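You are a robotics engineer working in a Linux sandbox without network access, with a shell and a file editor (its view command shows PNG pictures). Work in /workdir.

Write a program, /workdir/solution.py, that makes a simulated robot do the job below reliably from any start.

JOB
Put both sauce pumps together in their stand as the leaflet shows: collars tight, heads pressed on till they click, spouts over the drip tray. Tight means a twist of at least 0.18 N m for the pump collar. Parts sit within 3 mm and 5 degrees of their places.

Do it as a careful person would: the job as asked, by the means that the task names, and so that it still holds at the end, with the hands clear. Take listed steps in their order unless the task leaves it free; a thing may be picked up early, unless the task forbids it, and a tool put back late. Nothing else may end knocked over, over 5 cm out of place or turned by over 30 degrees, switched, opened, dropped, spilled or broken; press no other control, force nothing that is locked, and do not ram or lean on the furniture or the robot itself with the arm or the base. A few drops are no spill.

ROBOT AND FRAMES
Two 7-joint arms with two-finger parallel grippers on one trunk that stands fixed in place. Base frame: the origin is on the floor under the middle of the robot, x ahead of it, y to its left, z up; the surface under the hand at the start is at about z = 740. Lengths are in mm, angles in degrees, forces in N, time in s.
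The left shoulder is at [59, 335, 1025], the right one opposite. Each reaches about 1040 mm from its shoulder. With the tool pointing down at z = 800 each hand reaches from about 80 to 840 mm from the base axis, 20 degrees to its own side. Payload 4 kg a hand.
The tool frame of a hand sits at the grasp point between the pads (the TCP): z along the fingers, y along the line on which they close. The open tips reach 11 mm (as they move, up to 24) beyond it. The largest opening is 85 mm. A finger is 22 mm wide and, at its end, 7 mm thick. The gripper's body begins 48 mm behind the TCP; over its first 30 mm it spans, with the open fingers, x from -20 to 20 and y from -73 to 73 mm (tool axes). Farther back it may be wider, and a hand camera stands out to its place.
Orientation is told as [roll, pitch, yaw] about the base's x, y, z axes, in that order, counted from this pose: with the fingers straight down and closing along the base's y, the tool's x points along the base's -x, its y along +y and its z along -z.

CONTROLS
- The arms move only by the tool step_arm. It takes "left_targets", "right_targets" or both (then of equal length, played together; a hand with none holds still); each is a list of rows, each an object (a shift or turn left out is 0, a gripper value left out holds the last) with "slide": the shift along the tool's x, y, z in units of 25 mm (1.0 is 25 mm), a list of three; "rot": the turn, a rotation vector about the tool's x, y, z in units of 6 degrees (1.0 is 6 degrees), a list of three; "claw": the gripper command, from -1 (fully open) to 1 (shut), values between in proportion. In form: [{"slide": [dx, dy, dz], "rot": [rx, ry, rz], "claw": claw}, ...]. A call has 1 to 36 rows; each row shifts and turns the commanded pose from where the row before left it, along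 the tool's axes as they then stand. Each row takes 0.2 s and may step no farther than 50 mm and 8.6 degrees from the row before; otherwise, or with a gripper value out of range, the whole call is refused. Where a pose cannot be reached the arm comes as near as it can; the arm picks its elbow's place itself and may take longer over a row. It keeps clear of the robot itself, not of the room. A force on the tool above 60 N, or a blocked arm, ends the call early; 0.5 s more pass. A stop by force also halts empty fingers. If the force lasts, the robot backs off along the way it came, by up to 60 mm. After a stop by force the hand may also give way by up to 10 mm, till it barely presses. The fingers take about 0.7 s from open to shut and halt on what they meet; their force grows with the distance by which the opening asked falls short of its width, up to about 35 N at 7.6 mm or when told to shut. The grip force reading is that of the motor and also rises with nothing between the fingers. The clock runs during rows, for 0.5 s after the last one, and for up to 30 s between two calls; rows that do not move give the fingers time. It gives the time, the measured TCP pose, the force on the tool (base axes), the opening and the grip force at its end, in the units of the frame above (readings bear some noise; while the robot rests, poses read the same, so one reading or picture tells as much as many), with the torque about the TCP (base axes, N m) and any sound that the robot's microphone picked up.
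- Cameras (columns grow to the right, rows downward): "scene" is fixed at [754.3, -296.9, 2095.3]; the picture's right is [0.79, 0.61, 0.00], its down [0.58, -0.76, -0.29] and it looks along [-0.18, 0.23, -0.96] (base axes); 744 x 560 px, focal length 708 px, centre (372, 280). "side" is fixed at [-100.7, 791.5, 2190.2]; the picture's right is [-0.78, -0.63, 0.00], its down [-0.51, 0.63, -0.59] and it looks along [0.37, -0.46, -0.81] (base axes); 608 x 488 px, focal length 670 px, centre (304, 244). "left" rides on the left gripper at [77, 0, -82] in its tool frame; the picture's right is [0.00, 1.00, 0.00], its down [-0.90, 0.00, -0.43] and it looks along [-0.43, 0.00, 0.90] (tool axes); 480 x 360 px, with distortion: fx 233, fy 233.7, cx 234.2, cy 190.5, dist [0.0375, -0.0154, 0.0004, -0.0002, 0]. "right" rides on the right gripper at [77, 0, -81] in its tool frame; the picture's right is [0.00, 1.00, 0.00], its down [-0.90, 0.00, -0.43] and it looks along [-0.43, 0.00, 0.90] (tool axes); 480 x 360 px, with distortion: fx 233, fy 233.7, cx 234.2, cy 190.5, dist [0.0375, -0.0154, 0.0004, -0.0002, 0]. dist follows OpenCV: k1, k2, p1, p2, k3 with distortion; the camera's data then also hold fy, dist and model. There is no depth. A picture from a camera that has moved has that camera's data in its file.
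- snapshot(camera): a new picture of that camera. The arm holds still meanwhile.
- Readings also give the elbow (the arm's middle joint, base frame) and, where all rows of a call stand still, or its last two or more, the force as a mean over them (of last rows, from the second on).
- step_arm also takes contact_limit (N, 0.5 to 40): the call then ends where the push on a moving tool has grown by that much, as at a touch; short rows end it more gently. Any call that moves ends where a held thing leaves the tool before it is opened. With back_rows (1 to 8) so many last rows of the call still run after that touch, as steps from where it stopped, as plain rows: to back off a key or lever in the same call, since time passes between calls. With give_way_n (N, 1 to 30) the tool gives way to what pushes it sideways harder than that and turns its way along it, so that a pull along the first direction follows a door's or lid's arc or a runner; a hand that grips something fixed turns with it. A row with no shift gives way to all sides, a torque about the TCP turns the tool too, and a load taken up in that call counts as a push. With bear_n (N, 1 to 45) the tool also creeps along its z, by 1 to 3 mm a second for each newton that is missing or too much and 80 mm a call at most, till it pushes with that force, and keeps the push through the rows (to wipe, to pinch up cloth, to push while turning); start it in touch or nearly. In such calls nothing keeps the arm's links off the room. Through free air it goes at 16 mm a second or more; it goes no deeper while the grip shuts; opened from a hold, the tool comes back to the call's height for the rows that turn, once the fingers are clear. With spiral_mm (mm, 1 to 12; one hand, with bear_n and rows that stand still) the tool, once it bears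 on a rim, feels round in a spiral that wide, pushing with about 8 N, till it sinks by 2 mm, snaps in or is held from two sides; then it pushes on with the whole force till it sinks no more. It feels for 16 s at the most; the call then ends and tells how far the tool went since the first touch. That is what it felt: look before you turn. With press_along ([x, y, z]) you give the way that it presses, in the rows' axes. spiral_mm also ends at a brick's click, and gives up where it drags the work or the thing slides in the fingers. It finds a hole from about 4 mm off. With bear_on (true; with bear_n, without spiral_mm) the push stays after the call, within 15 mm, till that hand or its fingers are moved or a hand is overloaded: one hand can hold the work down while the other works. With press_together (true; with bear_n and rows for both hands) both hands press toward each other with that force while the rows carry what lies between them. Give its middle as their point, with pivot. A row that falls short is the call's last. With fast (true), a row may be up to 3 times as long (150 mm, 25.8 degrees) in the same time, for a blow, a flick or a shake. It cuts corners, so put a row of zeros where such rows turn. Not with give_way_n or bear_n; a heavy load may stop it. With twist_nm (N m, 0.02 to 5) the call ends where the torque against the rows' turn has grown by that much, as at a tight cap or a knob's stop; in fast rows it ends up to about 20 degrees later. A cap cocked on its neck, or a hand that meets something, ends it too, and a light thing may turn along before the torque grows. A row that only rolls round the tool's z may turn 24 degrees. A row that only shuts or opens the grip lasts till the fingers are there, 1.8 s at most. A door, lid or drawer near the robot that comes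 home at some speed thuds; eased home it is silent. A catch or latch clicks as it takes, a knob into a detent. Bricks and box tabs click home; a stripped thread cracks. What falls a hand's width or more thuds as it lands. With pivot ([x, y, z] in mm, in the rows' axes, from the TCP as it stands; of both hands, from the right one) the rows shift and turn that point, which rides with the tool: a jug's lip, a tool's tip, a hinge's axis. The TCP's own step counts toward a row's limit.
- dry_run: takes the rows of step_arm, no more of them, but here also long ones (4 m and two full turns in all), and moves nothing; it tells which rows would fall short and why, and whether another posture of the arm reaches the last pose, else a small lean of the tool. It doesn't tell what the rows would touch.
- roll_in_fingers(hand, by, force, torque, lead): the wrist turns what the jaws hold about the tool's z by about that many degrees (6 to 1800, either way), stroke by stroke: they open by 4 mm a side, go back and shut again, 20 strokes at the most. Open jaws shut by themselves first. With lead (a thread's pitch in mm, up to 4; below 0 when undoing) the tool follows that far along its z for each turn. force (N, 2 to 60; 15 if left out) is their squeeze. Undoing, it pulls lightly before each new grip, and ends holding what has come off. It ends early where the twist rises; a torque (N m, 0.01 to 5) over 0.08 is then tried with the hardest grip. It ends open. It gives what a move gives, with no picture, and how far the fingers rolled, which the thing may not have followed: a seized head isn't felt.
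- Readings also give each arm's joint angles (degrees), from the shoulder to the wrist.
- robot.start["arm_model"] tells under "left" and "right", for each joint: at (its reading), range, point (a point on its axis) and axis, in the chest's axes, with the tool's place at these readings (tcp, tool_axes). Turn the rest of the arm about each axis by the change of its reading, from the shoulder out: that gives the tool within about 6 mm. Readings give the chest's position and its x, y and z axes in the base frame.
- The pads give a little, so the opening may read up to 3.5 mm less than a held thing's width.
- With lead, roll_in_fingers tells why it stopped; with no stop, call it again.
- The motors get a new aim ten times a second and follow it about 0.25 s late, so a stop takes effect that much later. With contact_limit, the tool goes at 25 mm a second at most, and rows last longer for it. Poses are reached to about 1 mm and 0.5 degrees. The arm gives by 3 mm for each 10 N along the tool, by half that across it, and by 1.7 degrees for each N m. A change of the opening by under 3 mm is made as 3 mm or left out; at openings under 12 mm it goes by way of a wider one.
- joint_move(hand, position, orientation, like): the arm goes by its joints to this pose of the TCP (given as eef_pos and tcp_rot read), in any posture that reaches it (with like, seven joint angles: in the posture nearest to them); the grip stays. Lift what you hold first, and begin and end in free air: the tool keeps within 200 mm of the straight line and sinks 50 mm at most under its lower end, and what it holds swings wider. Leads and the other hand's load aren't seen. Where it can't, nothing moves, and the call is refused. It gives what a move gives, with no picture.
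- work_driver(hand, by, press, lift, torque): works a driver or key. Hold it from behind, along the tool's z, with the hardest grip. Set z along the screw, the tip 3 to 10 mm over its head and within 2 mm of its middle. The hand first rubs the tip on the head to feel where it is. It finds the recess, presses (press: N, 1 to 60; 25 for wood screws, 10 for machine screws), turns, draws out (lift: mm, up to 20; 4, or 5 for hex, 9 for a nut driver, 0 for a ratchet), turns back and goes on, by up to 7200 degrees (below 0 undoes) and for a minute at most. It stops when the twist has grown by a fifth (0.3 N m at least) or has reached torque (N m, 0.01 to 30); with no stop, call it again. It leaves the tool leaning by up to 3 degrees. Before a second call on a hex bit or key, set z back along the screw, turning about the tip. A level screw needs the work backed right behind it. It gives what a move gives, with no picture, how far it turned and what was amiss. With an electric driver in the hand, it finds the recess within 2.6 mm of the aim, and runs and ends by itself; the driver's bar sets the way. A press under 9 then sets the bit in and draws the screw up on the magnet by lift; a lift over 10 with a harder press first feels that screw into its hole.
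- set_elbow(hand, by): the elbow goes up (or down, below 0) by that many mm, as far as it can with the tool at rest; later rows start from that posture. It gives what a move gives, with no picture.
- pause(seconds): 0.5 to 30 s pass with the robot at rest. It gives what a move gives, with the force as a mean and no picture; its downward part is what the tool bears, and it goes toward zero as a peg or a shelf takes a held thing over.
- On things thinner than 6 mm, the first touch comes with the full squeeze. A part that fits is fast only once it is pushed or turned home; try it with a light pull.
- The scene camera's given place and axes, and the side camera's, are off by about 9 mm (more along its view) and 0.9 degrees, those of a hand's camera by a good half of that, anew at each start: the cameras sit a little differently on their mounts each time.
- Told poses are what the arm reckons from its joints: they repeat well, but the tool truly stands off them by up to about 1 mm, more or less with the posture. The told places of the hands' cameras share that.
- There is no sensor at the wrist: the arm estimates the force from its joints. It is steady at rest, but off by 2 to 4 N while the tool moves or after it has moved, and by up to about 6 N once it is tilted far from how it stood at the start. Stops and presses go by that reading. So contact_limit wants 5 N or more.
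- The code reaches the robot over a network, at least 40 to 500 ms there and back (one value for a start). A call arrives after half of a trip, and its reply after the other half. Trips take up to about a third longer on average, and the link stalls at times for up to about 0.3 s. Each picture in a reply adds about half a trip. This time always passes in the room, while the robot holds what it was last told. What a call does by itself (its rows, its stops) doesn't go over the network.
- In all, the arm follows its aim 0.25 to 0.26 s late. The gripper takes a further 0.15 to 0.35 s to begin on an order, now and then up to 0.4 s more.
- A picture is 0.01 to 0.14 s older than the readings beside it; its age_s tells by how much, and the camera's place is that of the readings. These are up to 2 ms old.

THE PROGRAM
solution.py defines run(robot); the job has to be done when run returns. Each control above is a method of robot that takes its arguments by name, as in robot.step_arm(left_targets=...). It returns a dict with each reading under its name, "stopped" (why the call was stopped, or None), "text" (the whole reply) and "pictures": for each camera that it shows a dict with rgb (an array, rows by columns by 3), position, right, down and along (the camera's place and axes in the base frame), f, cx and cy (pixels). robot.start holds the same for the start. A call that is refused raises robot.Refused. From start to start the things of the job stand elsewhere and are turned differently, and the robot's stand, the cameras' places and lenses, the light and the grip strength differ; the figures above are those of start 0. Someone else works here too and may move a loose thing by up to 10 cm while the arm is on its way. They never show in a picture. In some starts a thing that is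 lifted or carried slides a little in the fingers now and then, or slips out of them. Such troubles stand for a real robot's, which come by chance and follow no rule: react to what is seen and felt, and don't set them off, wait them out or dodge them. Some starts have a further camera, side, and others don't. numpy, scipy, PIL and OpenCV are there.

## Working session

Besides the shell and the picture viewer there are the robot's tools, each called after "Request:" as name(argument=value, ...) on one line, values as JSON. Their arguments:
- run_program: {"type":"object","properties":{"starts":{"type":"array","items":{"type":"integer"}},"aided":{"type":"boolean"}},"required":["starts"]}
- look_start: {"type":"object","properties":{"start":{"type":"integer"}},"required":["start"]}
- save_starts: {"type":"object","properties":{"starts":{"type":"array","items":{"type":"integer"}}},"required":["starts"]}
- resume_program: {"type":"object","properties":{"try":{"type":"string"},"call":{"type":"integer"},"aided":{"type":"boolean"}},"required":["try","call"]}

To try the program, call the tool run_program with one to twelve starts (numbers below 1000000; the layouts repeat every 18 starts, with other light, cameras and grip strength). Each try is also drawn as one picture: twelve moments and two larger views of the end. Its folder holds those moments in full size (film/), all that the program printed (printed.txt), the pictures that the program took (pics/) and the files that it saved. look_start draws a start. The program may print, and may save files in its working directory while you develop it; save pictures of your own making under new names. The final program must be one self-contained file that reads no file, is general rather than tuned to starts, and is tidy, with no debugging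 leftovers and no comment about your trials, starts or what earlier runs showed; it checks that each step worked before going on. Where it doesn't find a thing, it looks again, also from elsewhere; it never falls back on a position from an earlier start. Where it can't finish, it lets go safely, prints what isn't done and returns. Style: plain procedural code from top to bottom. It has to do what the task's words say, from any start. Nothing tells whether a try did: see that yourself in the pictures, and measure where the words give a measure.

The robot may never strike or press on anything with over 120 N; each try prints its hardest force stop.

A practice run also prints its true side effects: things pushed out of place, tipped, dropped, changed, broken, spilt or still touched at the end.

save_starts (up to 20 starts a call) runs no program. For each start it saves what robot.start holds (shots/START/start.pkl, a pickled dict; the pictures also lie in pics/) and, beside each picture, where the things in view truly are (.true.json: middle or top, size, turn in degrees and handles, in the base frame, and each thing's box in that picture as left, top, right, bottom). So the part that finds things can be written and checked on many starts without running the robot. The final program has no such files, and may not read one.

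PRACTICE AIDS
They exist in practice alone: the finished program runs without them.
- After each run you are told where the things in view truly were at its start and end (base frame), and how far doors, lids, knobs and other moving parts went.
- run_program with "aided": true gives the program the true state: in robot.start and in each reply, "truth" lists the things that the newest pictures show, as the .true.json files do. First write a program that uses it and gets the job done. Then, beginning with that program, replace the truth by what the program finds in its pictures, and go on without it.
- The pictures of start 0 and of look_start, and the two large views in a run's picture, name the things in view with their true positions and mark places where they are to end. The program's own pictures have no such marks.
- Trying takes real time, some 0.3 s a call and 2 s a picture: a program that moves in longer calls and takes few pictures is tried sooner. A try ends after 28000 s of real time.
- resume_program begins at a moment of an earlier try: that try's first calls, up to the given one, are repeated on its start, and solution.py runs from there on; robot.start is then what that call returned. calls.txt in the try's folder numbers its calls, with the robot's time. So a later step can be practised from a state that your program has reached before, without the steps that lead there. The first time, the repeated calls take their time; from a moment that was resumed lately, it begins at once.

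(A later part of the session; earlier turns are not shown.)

```bash
cd /workdir && cat src/f_plan.py
```

```text
# ---------------------------------------------------------------- room to move

room = dict(clutter=np.zeros((0, 3)), wall=-480.0)
held = {}       # while something is carried: the grip, the part and how it sits in the tool frame
misses = []     # the tool poses at which a grip has failed
hand_models = {}
OPENING = 13    # how much wider than a part the fingers open


def hand_model(width, spare=0):
    """The hand as it closes on something this wide, with its pads short of that by spare."""
    key = round(width), spare
    if key not in hand_models:
        hand_models[key] = shape(gripper(key[0] + spare, min(key[0] + OPENING, 85)), 1000)
    return hand_models[key]


def gap_to(model, T, points):
    """The least distance between a hand at this pose and any of the points, up to 25."""
    local = apply(inv(T), points)
    local = local[(local[:, 2] < 50) & (abs(local[:, 1]) < 100) & (abs(local[:, 0] - 22) < 103)]
    return min(clearance(model, local).min(), 25) if len(local) else 25


def gap_to_room(model, T):
    return min(gap_to(model, T, room['clutter']), apply(T, model['corners'])[:, 1].min() - room['wall'])


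def gap(model, T, points):
    """The least distance between a hand and the points, the room, the table and what lies flat on it."""
    corners = apply(T, model['corners'])
    flat = [clearance(SHAPE[t['kind']], apply(inv(t['T']), corners)).min() for t in things if t['kind'] in FLAT]
    return min([gap_to(model, T, points), gap_to_room(model, T), corners[:, 2].min() - TABLE] + flat)


def obstacles(near, *but):
    """Points of the things round a place."""
    points = np.vstack([bulk(t) for t in things if all(t is not other for other in but)])
    return points[(points[:, 2] > TABLE + 11) & (norm(points[:, :2] - near[:2], axis=1) < 380)]


def travel_level():
    return max([TABLE + 115] + [bulk(t)[:, 2].max() for t in things if t is not held.get('part')]) + 18


def raised(T, points, level):
    """Each pose lifted till all of these points of the tool frame lie over the level."""
    T = T.copy()
    T[..., 2, 3] = np.maximum(T[..., 2, 3], level - (T[..., 2, :3] @ points.T).min(-1))
    return T


def route(hand, start, goal, model, points, roll=None):
    """Up from the start, over all things and clear of the room, and down to the goal."""
    level = travel_level()
    first, last = raised(start, points, level), raised(goal, points, level)
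    way = [first]
    for T in sweep(hand, first, last, roll)[:-1]:
        T = raised(T, points, level)
        for _ in range(12):
            if min(gap_to_room(model, T) - 12, apply(T, points)[:, 1].min() - room['wall'] - 12) > 0:
                break
            T = shift(*10 * unit((np.array([420, 0, 0]) - T[:3, 3]) * [1, 1, 0])) @ T
        way.append(T)
    return way + [last, goal]


def carried(hand):
    """The hand as it is now, and its outermost points together with those of its load."""
    if held.get('hand') != hand:
        model = hand_model(reading[hand + '_width'] - OPENING)
        return model, model['corners']
    model = hand_model(reading[hand + '_width'])
    return model, np.vstack([model['corners'], apply(held['sits'], SHAPE[held['part']['kind']]['bulk'])])


def travel(hand, goal, tries=2):
    """The elbow strays as the hand turns; the right arm, which has the wall beside it, goes in legs to set it back."""
    way = route(hand, aim[hand], goal, *carried(hand), SIDE[hand] * reading[hand + '_joint angles'][6])
    turning = sum(norm(motion(inv(a) @ b)[3:] * [2.5, 2.5, 1]) for a, b in zip(way, way[1:]))
    for leg in np.array_split(way, 1 + int(turning / 110) * (hand == 'right')):
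        stopped = move(hand, *leg)
        keep_elbow_up(hand)
        if stopped:
            break
    if stopped and 'left the tool' not in stopped:
        if not tries:
            raise GiveUp('the %s arm was stopped on its way' % hand)
        move(hand, shift(*unit(np.array([420, 0, 1200]) - aim[hand][:3, 3]) * 50) @ aim[hand])
        travel(hand, goal, tries - 1)


def camera_over(x, y, z, yaw, lean):
    """The tool pose that brings the camera to a point; with a lean of 25 it looks straight down."""
    return shift(x, y, z) @ turn(Z, yaw) @ turn(Y, lean) @ DOWN @ shift(-77, 0, 82)


def park(hand):
    T = camera_over(410, 340 * SIDE[hand], 1110, 180, 0)
    if norm(T - aim[hand]) > 10:
        travel(hand, T)


def take_turn(hand):
    """Clears the table for this hand."""
    park(OTHER[hand])


# ---------------------------------------------------------------- grips

STANDOFF = 55   # how far back along the fingers a grip begins
MEETING_STANDOFF = 90   # the same where one hand takes a part from the other


def grips(kind, point, width, yaws, tilts, depths, extra=0, axis=np.eye(4)):
    """Ways to hold a part, each with the tool's pose in the part's frame.

    The pads touch at the point, where the part is this wide, one of the depths behind the fingertips.
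    The hand is tilted off the z of axis by an angle between the two tilts, and turned about it by one of the yaws.
    """
    found = []
    for yaw, tilt, depth in itertools.product(yaws, range(-165, 181, 15), depths):
        T = shift(*point) @ axis @ turn(Z, yaw) @ turn(Y, tilt) @ DOWN @ shift(z=depth - fingertip(width))
        if tilts[0] <= abs(tilt) <= tilts[1] and gap_to(hand_model(width, 4), T, SHAPE[kind]['bulk']) > 1.2:
            found.append(dict(T=T, width=width, point=np.array(point, float),
                              price=min(angle(abs(T[:3, 2]), Z) / 20, 3) + depths[0] - depth + extra))
    return found


# The grips with which a part is set into its place, and further ones for taking it up when it has fallen over.
JAR_GRIPS = grips('strawberry jar', (0, 0, 67), 54, [90], (0, 60), [12]) + \
    grips('strawberry jar', (0, 0, 67), 74, [0], (0, 60), [12], 2)
GRIPS = {
    'strawberry jar': JAR_GRIPS,
    'chocolate jar': JAR_GRIPS,
    'lid': grips('lid', (0, 0, 19), 32, range(0, 180, 15), (0, 30), [8, 5]),
    'barrel': grips('barrel', (0, 0, 89), 29.5, [0], (0, 75), [8, 5]),
    'ball': [g for x in (0, 6, -6) for g in grips('ball', (x, 0, 0), 14, [0], (0, 0), [4.5, 3], abs(x) / 3)],
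    'plunger': grips('plunger', (0, 0, 83), 11, [0], (0, 90), [10, 6]),
    'collar': grips('collar', (0, 0, 17), 42, [0], (0, 60), [9, 6]),
    'head': grips('head', (0, 0, 24), 33.5, range(0, 360, 15), (0, 45), [11, 7]),
    'tray': grips('tray', (64, 0, 16.5), 41, [0, 180], (45, 60), [4]) +
    [g for x in (0, 45) for g in grips('tray', (x, 0, 12), 41, [0], (0, 15), [6])],
}
ANY, ACROSS, LENGTHWISE = (0, 180), (45, 135), turn(X, 90)
JAR_RESCUES = [g for side in (-1, 0, 1) for x, y, width, yaw in ((0, 25, 54, 90), (15, 0, 74, 0)) for z in (12, 66)
               for g in grips('strawberry jar', (side * x, side * y, z), width, [yaw], (45, 180), [12], 1)]
RESCUES = {
    'strawberry jar': JAR_RESCUES,
    'chocolate jar': JAR_RESCUES,
    'lid': [g for y in (0, 24, -24) for g in grips('lid', (0, y, 7), 58, [90], (135, 180), [6], abs(y) / 8)] +
    grips('lid', (0, 0, 7), 78, [0], (135, 180), [6], 3) + grips('lid', (0, 0, 2), 47, [90], (180, 180), [2.5], 4),
    'barrel': [g for z in (12, 28, 44, 60, 72) for g in grips('barrel', (0, 0, z), 22, [0], (45, 180), [7], abs(z - 44) / 16 + 1)],
    'ball': [],
    'plunger': [g for z in (20, 36, 48, 80) for g in grips('plunger', (0, 0, z), 11.5, [0], ACROSS, [5, 2.5], 2)] +
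    grips('plunger', (0, 0, 7), 12.8, [0], (60, 180), [5], 4),
    'collar': grips('collar', (0, 0, 9), 42, [0], (120, 180), [9]) + grips('collar', (0, 0, 13), 42, [0], (75, 105), [6], 2) +
    grips('collar', (0, 0, 13.3), 26.6, [0], (0, 0), [-3], 3, LENGTHWISE),
    'head': grips('head', (0, 0, 7), 23.4, range(0, 360, 30), (75, 180), [6]) +
    [g for y in (-35, -60) for g in grips('head', (0, y, 16), 7.6, range(0, 360, 20), (90, 90), [5], 2, LENGTHWISE)] +
    grips('head', (0, 0, 13.1), 26.3, [0], ANY, [2], 3, LENGTHWISE),
    'tray': [g for x in (20, 50) for g in grips('tray', (x, 0, 6), 41, [0], (135, 180), [6], x / 25)] +
    [g for x in (-45, 0, 45) for g in grips('tray', (x, 0, 8.5), 17, [0], ANY, [-6], 2, LENGTHWISE) if abs(g['T'][1, 2]) > 0.8],
}


def symmetries(kind):
    """The turns that leave a part as it is."""
    tilts = (0, -15, 15, -30, 30) if kind == 'ball' else (0,)
    return np.array([turn(Z, a) @ turn(Y, tilt) for a in range(0, 360, KINDS[kind][1] or 15) for tilt in tilts])


def holds(part, pose, choices, seated=False, without=None):
    """For each of the numbered grips, the ways to hold the part at this pose, on the table or in its place.

    Each way has the tool's pose, the poses in which the hand comes and goes over all things, empty and loaded,
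    and the poses close to things that it passes. They are sorted by their strain.
    """
    found, level, kind = {}, travel_level(), part['kind']
    turns, centre = symmetries(kind), middle(body(kind, pose))
    points = obstacles(centre, part, without)
    for number, grip in choices.items():
        hand, model, T = grip['hand'], hand_model(grip['width']), pose @ turns @ grip['T']
        barred = T[:, 2, 2] > 0.1 if seated else (T[:, 2, 2] > -0.4) | (SIDE[hand] * T[:, 1, 3] < -130)
        if barred.all():
            continue
        load = np.vstack([model['corners'], apply(inv(grip['T']), SHAPE[kind]['corners'])])
        back, waiting = T @ shift(z=-STANDOFF), T.copy()
        close = [T, shift(z=45) @ T]
        if seated:
            waiting[:, :3, 3] -= 45 * pose[:3, 1] if kind == 'tray' else 40 * unit(T[:, :3, 0] * [1, 1, 0])
            close = [T] + [shift(z=z) @ P for P in (back, waiting) for z in (15, 60, 105) if kind == 'tray']
        clear = [raised(back, model['corners'], level), raised(waiting, load, level), raised(T, load, level)]
        cost = strain(hand, np.array([T] + clear)).max(0) + 2 * (1 + T[:, 2, 2]) + grip['price'] / 2
        cost += 2 * sum((norm(T[:, :3, 3] - miss[:3, 3], axis=1) < 20) & (abs(T[:, :3, 1] @ miss[:3, 1]) > 0.9) for miss in misses)
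        cost[barred] = np.inf
        ways = [dict(strain=cost[i], kind=kind, grip=grip, model=model, points=points, pose=pose @ turns[i], symmetry=turns[i],
                     tool=T[i], empty=clear[0][i], loaded=clear[1][i], close=[P[i] for P in close], clear=[P[i] for P in clear])
                for i in np.argsort(cost) if cost[i] < np.inf]
        if ways:
            found[number] = ways
    return found


def crowding(way):
    """The price of how near the hand comes to things on this way."""
    least = 25
    for T in way['close']:
        least = min(least, gap(way['model'], T, way['points']))
        if least < 0.5:
            return np.inf
    least = min([least] + [gap_to_room(way['model'], T) - 4 for T in way['clear']])
    return 12 * np.exp(-least / 3) if least >= 0.5 else np.inf


def cheapest(ways):
    best = dict(price=np.inf)
    for way in ways:
        if way['strain'] >= best['price'] - 0.3:
            break
        if 'price' not in way:
            way['price'] = way['strain'] + crowding(way)
        best = min(best, way, key=lambda w: w['price'])
    return best


def joined(part, starts, ends, count):
    """The cheapest plans that take a part from one pose to another with one grip."""
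    plans = []
    for least, choice in sorted((starts[c][0]['strain'] + ends[c][0]['strain'], c) for c in starts if c in ends):
        if len(plans) >= count and least >= plans[count - 1]['price']:
            break
        start = cheapest(starts[choice])
        end = cheapest(ends[choice]) if start['price'] < np.inf else start
        if end['price'] < np.inf:
            plans.append(dict(price=start['price'] + end['price'], part=part, start=start, end=end))
            plans.sort(key=lambda plan: plan['price'])
    return plans


def feasible(plan):
    """Asks the robot whether the arm can go the whole way of a plan."""
    a, b = plan['start'], plan['end']
    hand = a['grip']['hand']
    take_turn(hand)
    there = sweep(hand, aim[hand], a['empty'], SIDE[hand] * reading[hand + '_joint angles'][6])
    across = sweep(hand, a['loaded'], b['loaded'])
    return in_reach(hand, there[::1 + len(there) // 12] + [a['empty'], a['tool'], a['loaded']] +
                    across[::1 + len(across) // 12] + [b['loaded'], b['tool'], b['empty']])


def free_places(part, rest=(0, 0), apart=25):
    """Poses in which the part would lie in this way, level and apart from all else, in no particular order."""
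    kind = part['kind']
    standing = np.vstack([bulk(t) for t in things if t is not part])
    standing = cKDTree(np.vstack([standing[standing[:, 2] > TABLE + 12], bulk(things[0]), room['clutter']])[:, :2])
    lying = resting(kind, rest) @ shift(z=2 * (kind == 'ball'))
    for x, y, yaw in np.random.default_rng(0).permutation(lattice(range(340, 661, 40), range(-340, 341, 40), range(0, 360, 20))):
        pose = shift(x, y, TABLE) @ turn(Z, yaw) @ lying
        points = apply(pose, SHAPE[kind]['inside'])
        if points[:, 0].min() > room['near'] + 15 and standing.query(points[:, :2])[0].min() > apart:
            under = ground(np.vstack([points + offset for offset in lattice((-7, 7), (-7, 7), [0])]))
            if np.ptp(under) == 0:
                yield shift(z=under[0] - TABLE) @ pose


def numbered(choices):
    return dict(enumerate(dict(grip, hand=hand) for grip in choices for hand in HANDS))


def takings(part, without=None):
    """The ways to take a part up as it lies."""
    return holds(part, part['T'], numbered(GRIPS[part['kind']] + RESCUES[part['kind']]), without=without)


def usable(options):
    """The grips that have a free way."""
    return {number: ways[0]['grip'] for number, ways in options.items() if cheapest(ways)['price'] < np.inf}


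def detours(part, starts, ends):
    """Plans that stand a part where it can be taken anew for the goal."""
    takes, gives = {n: grip for n, grip in usable(starts).items() if grip['T'][2, 2] < -0.4}, usable(ends)
    plans = []
    for pose in itertools.islice(free_places(part), 400 * bool(takes and gives)):
        first = joined(part, starts, holds(part, pose, takes), 1)
        second = joined(part, holds(part, pose, gives), ends, 1) if first else []
        plans += [dict(first[0], price=first[0]['price'] + plan['price'], detour=True) for plan in second[:1]]
        if len(plans) > 20:
            break
    return plans


def clearings(part, starts, ends=None):
    """Plans that only move a part to where it has more room."""
    takes, plans = usable(starts), []
    for rest in KINDS[part['kind']][2] * bool(takes):
        for pose in itertools.islice(free_places(part, rest, 40), 60):
            plans += [dict(plan, detour=True, clearing=True) for plan in joined(part, starts, holds(part, pose, takes), 1)[:1]]
        if plans:
            break
    return plans


def unblockings(part, starts, ends):
    """Plans that move a neighbour without which the part could be taken."""
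    for other in loose(neighbours(part, 150)):
        plans = clearings(other, takings(other)) if usable(takings(part, other)) else []
        if plans:
            return plans
    return []


def meeting(start):
    """The best pose in the air at which the other hand can take a part that is held in this way, and its grip."""
    giver, kind = start['grip']['hand'], start['kind']
    poses = np.array([pose_with_roll(giver, np.array([540, 60, 1050]), unit(np.array([x, -SIDE[giver], z])), roll)
                      for x, z, roll in lattice((-0.3, 0, 0.3, 0.7), (-0.7, -0.3, 0, 0.2), range(-135, 136, 15))])
    own, choices = strain(giver, poses), []
    for grip, symmetry in itertools.product(GRIPS[kind], symmetries(kind)[::1 if KINDS[kind][1] else 2]):
        across = inv(start['grip']['T']) @ symmetry @ grip['T']
        if across[2, 2] < 0.4 and grip['price'] < 2.5:
            taking = np.array([poses @ across, poses @ across @ shift(z=-MEETING_STANDOFF)])
            cost = own + strain(OTHER[giver], taking).max(0) + grip['price'] + 2 * (1 + across[2, 2])
            choices.append((np.where(SIDE[giver] * taking[0, :, 1, 2] > 0.2, cost, np.inf), grip, symmetry, across))
    for cost, grip, symmetry, across in sorted(choices, key=lambda choice: choice[0].min()):
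        model = hand_model(grip['width'])
        if cost.min() < np.inf and gap_to(start['model'], inv(across), model['bulk']) > 5:
            for i in np.argsort(cost)[:12]:
                both = (start['model'], poses[i]), (model, poses[i] @ across @ shift(z=-MEETING_STANDOFF))
                if all(gap_to_room(m, T) > 15 and apply(T, m['corners'])[:, 2].min() > TABLE + 190 for m, T in both):
                    return dict(price=cost[i], symmetry=symmetry, grip=dict(grip, hand=OTHER[giver]),
                                tool=poses[i], loaded=poses[i], empty=poses[i])
    return dict(price=np.inf)


def handovers(part, starts, ends):
    """Plans that turn a part over by passing it to the other hand."""
    plans = []
    for start in sorted((cheapest(ways) for ways in starts.values()), key=lambda way: way['price'])[:25]:
        end = meeting(start) if start['price'] < np.inf and len(plans) < 5 else dict(price=np.inf)
        if end['price'] < np.inf:
            plans.append(dict(price=start['price'] + end['price'], part=part, start=start, end=end, handover=True))
    return plans


def make_plan(parts, goal):
    """The best way to bring one of the parts to the goal; else to where it can be taken anew; else to make room for it."""
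    options = [(part, takings(part), holds(part, goal, numbered(GRIPS[part['kind']]), True)) for part in parts]
    for planner in (lambda *option: joined(*option, 8), detours, handovers, clearings, unblockings):
        for plan in sorted([plan for option in options for plan in planner(*option)], key=lambda plan: plan['price'])[:30]:
            if feasible(plan):
                return plan
    return None
```

```bash
cd /workdir && cat src/g_job.py
```

```text
# ---------------------------------------------------------------- looking

STEPS = ('jar', 'lid', 'barrel', 'ball', 'plunger', 'collar', 'head')      # for each pump; the tray comes last
NEEDED = ['left mat', 'right mat', 'strawberry jar', 'chocolate jar', 'tray'] + \
         [kind for kind in ('lid', 'head', 'collar', 'barrel', 'plunger', 'ball') for _ in range(2)]
pumps = [dict(sauce='strawberry'), dict(sauce='chocolate')]     # each gains the parts that are in their places
dropped = []    # the parts that have fallen from the fingers


def look(hand):
    if held.get('hand') == hand:
        held['part']['T'] = tool(hand) @ held['sits']
    view = make_view(robot.snapshot(camera=hand)['pictures'][hand], hand, tool(hand), reading[hand + '_width'])
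    if hand not in wood:
        balance_white(view)
    return view


def look_from(hand, T):
    travel(hand, raised(T, carried(hand)[1], travel_level()))
    return look(hand)


def forget(thing):
    things[:] = [t for t in things if t is not thing]


def find_stand(hand):
    for x, z in ((540, 1100), (440, 1100), (620, 1080)):
        view = look_from(hand, camera_over(x, 10 * SIDE[hand], z, 180, 20))
        tries = guesses('stand', (0, 0), paint_volume([view], 'pale', 10), 8)
        support, T = max([spot(body('stand', on_table(t['T'])), view) for t in tries] + [(0, None)], key=lambda s: s[0])
        if support > 0.5:
            ray = T[:3, 3] - camera(view)[:3, 3]
            return dict(body('stand', on_table(shift(*ray * (TABLE - T[2, 3]) / ray[2]) @ T)), placed=True)
    raise GiveUp('the stand was not found')


def calibrate_cameras():
    """Finds the stand and, on it, how the hand cameras sit on their mounts."""
    take_turn('left')
    stand = find_stand('left')
    things.append(stand)
    views = []
    for hand in HANDS:
        take_turn(hand)
        s = SIDE[hand]
        views.append(look_from(hand, camera_over(540, 10 * s, 1100, 180, 20)))
        for roll, z in ((-110 * s, 930), (0, 900), (110 * s, 930)):
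            views.append(look_from(hand, pose_with_roll(hand, np.r_[stand['T'][:2, 3], z], -Z, roll) @ shift(-20)))
    for view in views:
        view['support'], T = spot(stand, view)
        view['own'] = inv(camera(view)) @ stand['T'] @ inv(T) @ camera(view)
    views = [v for v in views if v['support'] > 0.45]
    if any(sum(v['hand'] == hand for v in views) < 2 for hand in HANDS):
        raise GiveUp('the stand was not seen well enough to set the cameras')
    calibrate(views, stand)
    stand['T'] = on_table(stand['T'])
    aim.update({hand: bias[hand] @ aim[hand] for hand in HANDS})
    return stand


def survey(hand, again):
    """Pictures of this hand's side of the table; each time again from somewhat other places."""
    take_turn(hand)
    set_fingers(hand, 85)
    s = SIDE[hand]
    dx, dy = [(0, 0), (-45, -50), (35, -30)][again % 3]
    return [look_from(hand, camera_over(x + dx, (y + dy) * s, z, yaw, lean)) for x, y, z, yaw, lean in (
        (520, 30, 1080, 180, 20), (600, 170, 1040, 180, 25), (600, 320, 1040, 180, 25), (580, 300, 1040, -90 * s, 22),
        (420, 300, 1040, -90 * s, 22), (340, 250, 1040, 180, 10), (430, 160, 1040, 180, 18))]


def map_room(views):
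    """Notes the wall at the table's right edge and what else stands on the table."""
    near, right, left = table_edges(views)
    top = np.zeros_like(paint_volume(views[:1], 'any', 1)[0], np.uint8)
    top[near + 3:, right + 3:left - 2] = 1
    clutter = clutter_map(views)
    room['near'], room['wall'] = CORNER[0] + CELL * near, CORNER[1] + CELL * right - 6
    room['open'] = cv2.dilate(top, disc(15)) * (1 - clutter * top)
    room['open'][int((FARTHEST - CORNER[0]) / CELL):] = 0
    inward = CELL * cv2.distanceTransform(clutter * top, cv2.DIST_L2, 3)[::2, ::2]
    room['clutter'] = np.array([CORNER + [2 * CELL * i, 2 * CELL * j, z] for i, j in np.argwhere((inward > 0) & (inward < 90))
                                for z in 30 + 4 * inward[i, j] - np.array([0, 15, 30])]).reshape(-1, 3)


def refit(thing, views, reach=5, but=None):
    """Fits a thing near where it is thought to be. False if the views show that place without it, None if they hide it."""
    views = showing(views, thing)
    near = [t for t in neighbours(thing, 260) if t is not but]
    seen = sum(len(visible_edges(v, thing, near)[0]) for v in views)
    if seen < 12 or seen < 0.3 * sum(len(visible_edges(v, thing)[0]) for v in views) and not thing.get('placed'):
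        return None
    shifts = lattice(np.linspace(-reach, reach, 11), np.linspace(-reach, reach, 11), [0])
    scores = edge_scores(thing, views, shifts, near) - 0.05 * norm(shifts, axis=1) / reach
    found = body(thing['kind'], shift(*shifts[scores.argmax()]) @ thing['T'])
    if thing.get('placed'):
        support = fit(found, views, BLURS, FLUSH, near, thing['T'])
    else:
        support = fit_loose(found, views, (2, 2, 1.5, 2, 2, 2), near)
    thing['score'] = support + 0.3 * colour_match(found, views)
    if thing['score'] < (0.33 if thing.get('placed') or thing['kind'] == 'plunger' else 0.42):
        return False
    thing['T'] = found['T']
    return True


def wrong_way_up(part, views):
    """Whether the views show the other end than was thought of a dropped part whose ends are alike in outline; corrects that."""
    name = part['kind'].split()[-1]
    least = {'jar': 0.2, 'collar': 0.33, 'tray': 0.13}.get(name)
    if part['kind'] not in dropped or not least or abs(part['T'][2, 2]) < 0.8:
        return False
    turned_over = part['T'] @ shift(z=SHAPE[part['kind']]['bulk'][:, 2].max()) @ turn(X, 180)
    top = body('top of ' + name, max(part['T'], turned_over, key=lambda T: T[2, 2]))
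    if (fit(top, views, [0.7], FLUSH) > least) == (part['T'][2, 2] > 0) or top['edges'] < 15:
        return False
    part['T'] = turned_over
    return True


def follow_stand(hand, view):
    """Tells whether the stand has been moved, and if so notes the new place of it and of all that is in it."""
    stand, seen, here = things[0], dict(things[0]), aim[hand]
    if refit(seen, [view], 2, but=stand) is None or seen['score'] > 0.73:
        return False
    free = OTHER[hand] if held else hand
    take_turn(free)
    views = [look_from(free, camera_over(np.clip(stand['T'][0, 3] + dx, 400, 600), stand['T'][1, 3], 1080, 180, 20)) for dx in (-30, 40)]
    take_turn(hand)
    travel(hand, here)
    shifts = lattice(range(-111, 112, 3), range(-111, 112, 3), [0])
    tries = [body('stand', stand['T'] @ turn(Z, yaw)) for yaw in range(-20, 21, 2)]
    scores = np.array([edge_scores(t, views, shifts, most=150) for t in tries])
    i, j = np.unravel_index(scores.argmax(), scores.shape)
    found = body('stand', shift(*shifts[j]) @ tries[i]['T'])
    if fit(found, views, (2,) + BLURS, FLUSH) < 0.4 or norm(motion(inv(stand['T']) @ found['T'])) < 4:
        return False
    change = found['T'] @ inv(stand['T'])
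    for thing in things:
        if thing.get('placed'):
            thing['T'] = change @ thing['T']
    return True


def missing():
    kinds = list(NEEDED)
    for thing in things[1:]:
        kinds.remove(thing['kind'])
    return kinds


def find(kind, views, volumes):
    """The best find of a kind by its colour; volumes keeps what has been worked out from these views."""
    paint = KINDS[kind][0]
    if paint not in volumes:
        volumes[paint] = (paint_volume(views, paint) - paint_volume(backdrop, paint)).clip(0) * room['open']
    return search(kind, volumes[paint], views, 0.9 if dropped else 0.6)


def first_survey():
    """Maps the table and finds the parts, from further places too while some are missing."""
    views = []
    for again, least in enumerate((0.57, 0.5, 0.45)):
        if missing():
            views += survey('right', again) + survey('left', again)
            map_room(views)
            volumes = {}
            for kind in missing():
                found = find(kind, views, volumes)
                if found['score'] > least:
                    things.append(found)
            map_room(views)
    if missing():
        raise GiveUp('not found: ' + ', '.join(missing()))
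    parts = np.vstack([apply(t['T'], SHAPE[t['kind']]['corners']) for t in things if t['kind'] not in FLAT])
    for view in views[:14]:
        view = leave_out(view, parts)
        backdrop.append(dict(view, lines=view['lines'] * cv2.resize(view['paints']['any'], view['rgb'].shape[1::-1])[..., None]))


def examine(kind, place, views, tries, least):
    """Looks at a place from close by and from three sides, and adds the part of this kind that is there."""
    hand = 'left' if place[1] > 0 else 'right'
    take_turn(hand)
    set_fingers(hand, 85)
    over = np.r_[np.clip(place[:2], (330, -380), (660, 380)), travel_level() + 25]
    poses = [pose_with_roll(hand, over, -Z, roll) @ shift(-20) for roll in (-100, 0, 100)]
    views += [look_from(hand, T) for T in poses if gap_to_room(hand_model(72), T) > 15]
    found = comb(kind, place, views, tries)
    if found['score'] > least and evidence(found) > 15 and middle(found)[0] < FARTHEST:
        things.append(found)


def look_for(kind, hand, rounds=3):
    """Looks over the table, this hand's side first, and closely at doubtful places, till no part of this kind is missing."""
    for again, least in enumerate((0.5, 0.46, 0.42)[:rounds]):
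        views = []
        for side in (hand, OTHER[hand]):
            if kind in missing():
                views += survey(side, again)
                for thing in loose(things):
                    if refit(thing, views) is False:
                        forget(thing)
                found = find(kind, views, {})
                if found['score'] > 0.62 and (kind == 'ball' or not dropped):
                    things.append(found)
                elif found['score'] > 0.3:
                    examine(kind, middle(found), views, [found], least)
        for place in suspects(views, 3 * (rounds > 1)):
            if kind in missing():
                examine(kind, place, views, [], least)


# ---------------------------------------------------------------- handling

def let_go(hand, width, back=STANDOFF):
    if held.get('hand') == hand:
        held.clear()
    set_fingers(hand, min(width + OPENING, 85))
    move(hand, aim[hand] @ shift(z=-back))


def holding():
    return reading[held['hand'] + '_width'] > 3.5


def grasp(part, grip):
    """Goes onto a part along the fingers and shuts them; tells whether it is in the hand."""
    hand, target = grip['hand'], part['T'] @ grip['T']
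    move(hand, target @ shift(z=-30), target, contact_limit=7)
    if norm(tool(hand)[:3, 3] - target[:3, 3]) < 3 and abs(set_fingers(hand, 0) - grip['width']) < 3.5:
        held.update(grip, part=part, sits=inv(tool(hand)) @ part['T'])
        held['sits'][1, 3] -= apply(held['sits'], grip['point'])[1]
        return True
    misses.append(target)
    let_go(hand, grip['width'])
    return False


def pick(part, way):
    """Takes a part after two last looks; whatever has moved meanwhile is forgotten. Tells whether it is in the hand."""
    grip = way['grip']
    hand, part['T'] = grip['hand'], way['pose']
    take_turn(hand)
    set_fingers(hand, min(grip['width'] + OPENING, 85))
    travel(hand, way['empty'])
    views = []
    for nearer in (False, True):
        if nearer:
            move(hand, part['T'] @ grip['T'] @ shift(z=-STANDOFF + 15))
        views.append(look(hand))
        gone = [t for t in [part] + loose(neighbours(part, 130)) if refit(t if t is part else dict(t), views[-1:], but=t) is False]
        for thing in gone:
            forget(thing)
        if gone:
            return False
    refit(part, views, reach=1)
    if wrong_way_up(part, views):
        return False
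    if not grasp(part, grip):
        forget(part)
        return False
    move(hand, shift(z=30) @ aim[hand], step=15)
    return True


def fit_in_hand(view):
    """Measures how the part sits in the fingers; the farther it seems to have slid, the clearer that has to show."""
    part, T = held['part'], view['tool']
    touch = T @ shift(*apply(held['sits'], held['point']))
    shifts = lattice(np.arange(-8, 8.1), [0], np.arange(-8, 13))
    slid = []
    for tilt in (0, -4, 4, -8, 8, -14, 14, -22, 22, -32, 32) if part['kind'] != 'ball' else (0,):
        swung = body(part['kind'], touch @ turn(Y, tilt) @ inv(touch) @ T @ held['sits'])
        doubts = 0.01 * norm(shifts, axis=1) + 0.003 * abs(tilt)
        scores = edge_scores(swung, [view], shifts @ T[:3, :3].T, most=120) - doubts
        i = scores.argmax()
        slid.append((scores[i], shift(*T[:3, :3] @ shifts[i]) @ swung['T'], 0.02 + 0.6 * doubts[i] + 0.15 * (part['kind'] == 'tray')))
    tries = [(T @ held['sits'], (0.6, 0.3, 0.3, 0.5, 1, 2), 0)]
    tries += [(pose, (1, 0.3, 1, 0.5, 2, 2), doubt) for _, pose, doubt in sorted(slid, key=lambda s: -s[0])[:4]]
    usual = len(visible_edges(view, part)[0])
    best = dict(score=0.25)
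    for pose, slack, doubt in tries:
        found = body(part['kind'], pose)
        support = fit(found, [view], (2, 2, 1.5, 1.5, 1, 1, 1), slack, about=touch)
        found['score'] = 0.25 + (support - 0.25) * min(found['edges'] / max(usual, 1), 1) - doubt
        best = max(best, found, key=lambda t: t['score'])
    part['score'] = best['score']
    if 'T' in best:
        part['T'], held['sits'] = best['T'], inv(T) @ best['T']


def way_from_here(pose, seated=False):
    """The cheapest way to bring the part to a pose with the grip that the hand now has on it."""
    grip = dict(held, T=inv(held['sits']))
    return cheapest(holds(held['part'], pose, {0: grip}, seated).get(0, []))


def put_down(way=None):
    """Lays the part in the hand down and lets go: the given way, else on a free place, else where it came from."""
    hand, part = held['hand'], held['part']
    if holding() and not way:
        ways = [way_from_here(pose) for pose in itertools.islice(free_places(part), 60)]
        way = min(ways + [dict(part['taken'], price=1000)], key=lambda way: way['price'])
    if holding():
        travel(hand, way['loaded'])
    if holding():
        fit_in_hand(look(hand))
        T = way['pose'] @ inv(held['sits'])
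        move(hand, shift(z=40) @ T)
        for _ in range(3):
            if holding() and tool(hand)[2, 3] > T[2, 3] + 6:
                move(hand, shift(z=-6) @ T, step=20, contact_limit=6)
    if holding():
        part['T'] = way['pose']
    else:
        dropped.append(part['kind'])
        forget(part)
    let_go(hand, held['width'])


def hand_over(way):
    """Passes the part to the other hand, if that gets hold of it."""
    giver, width, part, grip = held['hand'], held['width'], held['part'], way['grip']
    travel(giver, way['tool'])
    if holding():
        fit_in_hand(look(giver))
        part['T'] = part['T'] @ way['symmetry']
        set_fingers(grip['hand'], min(grip['width'] + OPENING, 85))
        travel(grip['hand'], part['T'] @ grip['T'] @ shift(z=-MEETING_STANDOFF))
    if holding() and grasp(part, grip):
        let_go(giver, width, MEETING_STANDOFF)
    take_turn(held['hand'])


# ---------------------------------------------------------------- fitting parts together

# For each kind: what it goes into, the mouth of that, how far under the mouth its foot ends up,
# how far over that place it is let go, and by how much it may stop short of that and still be in.
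SEATS = {
    'strawberry jar': ('stand', (-POCKET_X, POCKET_Y, 45), 36.7, 0, 12),
    'chocolate jar': ('stand', (POCKET_X, POCKET_Y, 45), 36.7, 0, 12),
    'lid': ('jar', (0, 0, 78), 6, 0, 2.7),
    'barrel': ('lid', (0, 0, 24), 85, 9, 12),
    'ball': ('barrel', (0, 0, 93), 83, 90, 3),
    'plunger': ('barrel', (0, 0, 93), 62, 0, 15),
    'collar': ('lid', (0, 0, 24), 11.4, 6, 8),
    'head': ('plunger', (0, 0, 102), 11, 4.5, 3.2),
    'tray': ('stand', (0, TRAY_Y, 12.2), 3.9, 0, 2.2),
}


def seat(kind, pump):
    """The pose of a part in its place."""
    into, mouth, depth = SEATS[kind][:3]
    facing = pump['jar' if kind == 'lid' else 'stand']['T'][:3, 0]
    return frame(unit(facing * [1, 1, 0]), Z, apply(pump[into]['T'], np.array(mouth, float)) - depth * Z)


def touch_up(thing, view):
    """Corrects the place of a seated part by a new view, if that shows it clearly and close to where it was."""
    found = dict(thing)
    if refit(found, [view], 2, but=thing) and found['score'] > 0.45:
        change = motion(inv(thing['T']) @ found['T'])
        thing['T'] = thing['T'] @ nudge(change * (0.7 if norm(change[:3]) < 2.5 else 0.3))


def press(hand, **options):
    call('step_arm', **{hand + '_targets': [{}] * 8}, press_along=(-tool(hand)[2, :3]).tolist(), **options)
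    aim[hand] = tool(hand)


def clicked(since):
    return any('snap' in text or 'click' in text for text in replies[since:])


def insert(way, pump):
    """Sets the part in the hand into its place; tells whether it got there."""
    hand, kind = held['hand'], held['part']['kind']
    into, _, depth, early, leeway = SEATS[kind]
    over, since = 67 if kind == 'collar' else max(depth + 7, early + 5), len(replies)

    def tool_at(height):
        place = seat(kind, pump)
        if kind == 'collar' and height > 22:
            place[:2, 3] = pump['plunger']['T'][:2, 3]
        return shift(z=height) @ place @ way['symmetry'] @ inv(held['sits'])

    def arrived():
        return holding() and tool(hand)[2, 3] - tool_at(early)[2, 3] < leeway

    travel(hand, way['loaded'])
    if not holding():
        return False
    view = look(hand)
    fit_in_hand(view)
    if follow_stand(hand, view) or angle(tool_at(0)[:3, 2], way['tool'][:3, 2]) > 8:
        way = way_from_here(shift(z=early) @ seat(kind, pump), True)
        return way['price'] < np.inf and insert(way, pump)
    for name in [into] + ['plunger'] * (kind == 'collar'):
        touch_up(pump[name], view)
    entry = raised(tool_at(over), carried(hand)[1], travel_level())
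    if kind == 'tray':
        entry = shift(*-45 * seat(kind, pump)[:3, 1]) @ tool_at(over + 6)
    move(hand, entry)
    for attempt in range(4):
        if holding():
            move(hand, tool_at(over))
        if not holding():
            return False
        fit_in_hand(look(hand))
        heights = [over - 2] + [24, 20] * (kind == 'collar') + [early if kind in ('ball', 'barrel') else early - min(leeway, 7)]
        move(hand, *map(tool_at, heights), step=10, contact_limit=6)
        if attempt and holding() and not arrived():
            press(hand, bear_n=10, spiral_mm=3 + attempt)
        for force in (18, 24, 30):
            if kind == 'head' and arrived() and not clicked(since):
                press(hand, bear_n=force)
        if arrived() and (kind != 'head' or clicked(since)):
            return True
    if holding():
        move(hand, tool_at(over), entry)
    return False


def come_over(kind, pump, height, opening, across=Z):
    """Brings the better hand to just over a point at a height over a part's foot, fingers straight down and closing across a direction.

    Returns the hand, its pose at the point and its view.
    """
    point = seat(kind, pump)[:3, 3] + height * Z
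    choices = [(strain(hand, T) + norm(T - aim[hand]) / 100 + 2 * norm(T[:3, :3] - aim[hand][:3, :3]), hand, T) for hand in HANDS
               for T in (pose_with_roll(hand, point, -Z, roll) for roll in range(-60, 61, 15)) if abs(T[:3, 1] @ across) < 0.5]
    _, hand, T = min(choices, key=lambda c: c[0])
    take_turn(hand)
    set_fingers(hand, opening)
    travel(hand, shift(z=35) @ T)
    view = look(hand)
    return come_over(kind, pump, height, opening, across) if follow_stand(hand, view) else (hand, T, view)


def holds_twist(hand):
    """Turns on in small steps with the hardest grip; tells whether the twist grew to 0.3 N m."""
    twists = [reading[hand + '_torque'][2]]
    while len(twists) < 10 and twists[-1] < min(twists) + 0.3:
        call('step_arm', **{hand + '_targets': [{'rot': [0, 0, 0.25]}] * 2 + [{}]})
        twists.append(reading[hand + '_torque'][2])
    return twists[-1] >= min(twists) + 0.3


def tighten(pump):
    """Screws the collar down; returns the hand that did so and whether the collar came tight."""
    hand, T, _ = come_over('collar', pump, 14 + fingertip(42), 42 + OPENING)
    tight = False
    for lower in (0, 4, 4, 4):
        if not tight:
            set_fingers(hand, 42 + OPENING)
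            move(hand, shift(z=-lower) @ T, contact_limit=7)
            call('roll_in_fingers', hand=hand, by=900, force=15, torque=0.3, lead=3)
            tight = 'rose' in reading['text'] and set_fingers(hand, 0) > 38 and holds_twist(hand)
            aim[hand] = tool(hand)
    let_go(hand, 42)
    return hand, tight


def unscrew(pump):
    """Backs off a collar that has jammed short of its place."""
    hand, T, _ = come_over('collar', pump, 18 + fingertip(42), 42 + OPENING)
    move(hand, T, contact_limit=7)
    call('roll_in_fingers', hand=hand, by=-720, force=40, lead=-3)
    aim[hand] = tool(hand)
    let_go(hand, 42)


def level(pump):
    """Presses a head square with the flat of the shut fingertips; returns the hand that did so."""
    hand, T, _ = come_over('head', pump, 26.3 + fingertip(0), 0)
    move(hand, shift(z=10) @ T, T, step=10, contact_limit=6)
    press(hand, bear_n=14)
    let_go(hand, 40, 30)
    return hand


def ball_inside(hand, ball, pump):
    """Looks down the barrel for the ball's colour; where that is too dark to tell, whether the ball lies elsewhere."""
    T = pose_with_roll(hand, aim[hand][:3, 3], -Z, wrist_roll(hand, aim[hand]))
    view = look_from(hand, shift(*pump['barrel']['T'][:2, 3] - (T @ mount[hand])[:2, 3]) @ T)
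    ball.update(T=seat('ball', pump), placed=True)
    if paint_share([view], 'blue', surroundings(ball)[0], np.zeros((1, 3))).mean() > 0.08:
        return True
    forget(ball)
    look_for('ball', hand, rounds=1)
    if 'ball' not in missing():
        return False
    things.append(ball)
    return True


def in_place(hand, part, pump):
    """Looks whether a part sits in its place, from other sides too if it seems not to; if not, it is loose where it was seen."""
    kind, views = part['kind'], [look(hand)]
    home = seat(kind, pump)
    for roll in (None, -70, 70):
        if roll:
            views.append(look_from(hand, pose_with_roll(hand, home[:3, 3], -Z, roll) @ shift(-20)))
        part.update(T=home, placed=True, score=0)
        seen = refit(part, views, 3)
        if kind != 'collar' and wrong_way_up(part, views):
            part.update(placed=False, score=1)
            return False
        tries = [body(kind, shift(z=z) @ home) for z in (0, 5)]
        for thing in tries:
            thing['score'] = fit(thing, views, BLURS, (3, 3, 3, 4, 4, 4), neighbours(part, 200)) + 0.3 * colour_match(thing, views)
        free = max(tries, key=lambda t: t['score'])
        if free['score'] < part['score'] + 0.1:
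            free = part
        off = motion(inv(home) @ free['T'])
        if seen and norm(off[:3]) < 3 and norm(off[3:6 if KINDS[kind][1] else 5]) < 4:
            return True
    part.update(T=free['T'], score=free['score'], placed=False)
    return False


def finish(hand, part, pump):
    """Fastens a part that has been set in, where it needs that, and checks it; tells whether it is done."""
    kind, fast = part['kind'], False
    if kind == 'ball':
        return ball_inside(hand, part, pump)
    if kind == 'collar':
        hand, fast = tighten(pump)
    if kind == 'head':
        hand, fast = level(pump), True
    if in_place(hand, part, pump):
        if kind == 'collar' and not fast:
            raise GiveUp('a collar did not come tight')
    elif kind == 'collar' and part['score'] > 0.55 and 3 < (part['T'] - seat(kind, pump))[2, 3] < 10:
        unscrew(pump)
    elif fast:
        part.update(T=seat(kind, pump), placed=True)
    elif part['score'] < 0.42:
        forget(part)
    return part['placed']


def install(kind, pump):
    """Brings a part of this kind to its place in a pump, trying again till it is there."""
    hand = 'left'
    for _ in range(16):
        if missing():
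            lost = missing()[0]
            look_for(lost, hand)
            if lost in missing():
                raise GiveUp('a %s is nowhere to be seen' % lost)
            continue
        plan = make_plan([t for t in loose(things) if t['kind'] == kind], shift(z=SEATS[kind][3]) @ seat(kind, pump))
        if plan is None:
            raise GiveUp('there is no way to bring the %s to its place' % kind)
        hand, part = plan['start']['grip']['hand'], plan['part']
        part['taken'] = plan['start']
        if not pick(part, plan['start']):
            continue
        if plan.get('handover'):
            hand_over(plan['end'])
            put_down()
        elif plan.get('detour'):
            put_down(plan['end'])
        elif holding() and insert(plan['end'], pump):
            part['T'] = tool(hand) @ held['sits']
            let_go(hand, held['width'])
            if finish(hand, part, pump):
                pump[kind.split()[-1]] = part
                return
        else:
            put_down()
    raise GiveUp('the %s would not go into its place' % kind)


def aim_spout(pump):
    """Measures where a spout points, and turns the head till that is over the tray."""
    head = pump['head']
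    for _ in range(3):
        hand, T, view = come_over('head', pump, 19 + fingertip(33.5), 33.5 + OPENING, head['T'][:3, 1])
        home, views, near = seat('head', pump), [view], neighbours(head, 200)
        tries = [body('head', home @ turn(Z, yaw)) for yaw in range(-60, 61, 2)]
        scores = [edge_scores(t, views, lattice((-1, 0, 1), (-1, 0, 1), [0]), near, 200).max() for t in tries]
        found = tries[np.argmax(scores - 0.001 * abs(np.arange(-60, 61, 2)))]
        fit(found, views, BLURS, FLUSH, near)
        head['T'], yaw = found['T'], motion(inv(home) @ found['T'])[5]
        if abs(yaw) < 3:
            return
        if abs(T[:3, 1] @ head['T'][:3, 1]) < 0.7:
            if not move(hand, T, contact_limit=7) and set_fingers(hand, 0) > 30:
                move(hand, T @ turn(Z, yaw), twist_nm=0.5)
            let_go(hand, 33.5, 35)
    raise GiveUp('a spout does not point over the tray')


def prepare():
    for hand in HANDS:
        keep_elbow_up(hand)
    stand = calibrate_cameras()
    first_survey()
    for pump in pumps:
        pump['stand'] = stand


def assemble():
    for pump in pumps:
        install(pump['sauce'] + ' jar', pump)
    farther_first = sorted(pumps, key=lambda pump: -pump['jar']['T'][0, 3])
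    for kind in STEPS[1:]:
        for pump in farther_first:
            install(kind, pump)
    install('tray', pumps[0])
    for pump in pumps:
        aim_spout(pump)


def withdraw():
    """Lays down what is still in a hand and brings both hands clear."""
    if held:
        put_down()
    for hand in sorted(HANDS, key=lambda hand: abs(aim[hand][1, 3])):
        park(hand)


def run(the_robot):
    global robot
    robot = the_robot
    reading.update(robot.start)
    aim.update({hand: tool(hand) for hand in HANDS})
    try:
        prepare()
        assemble()
        print('Both pumps are put together.')
    except (GiveUp, robot.Refused) as reason:
        left = ['%s of the %s pump' % (kind, pump['sauce']) for kind in STEPS for pump in pumps if kind not in pump]
        print('Stopped: %s. Not in place: %s.' % (reason, ', '.join(left + ['drip tray'] * ('tray' not in pumps[0])) or 'a spout'))
    try:
        withdraw()
    except (GiveUp, robot.Refused) as reason:
        print('The hands are not clear: %s.' % reason)
```

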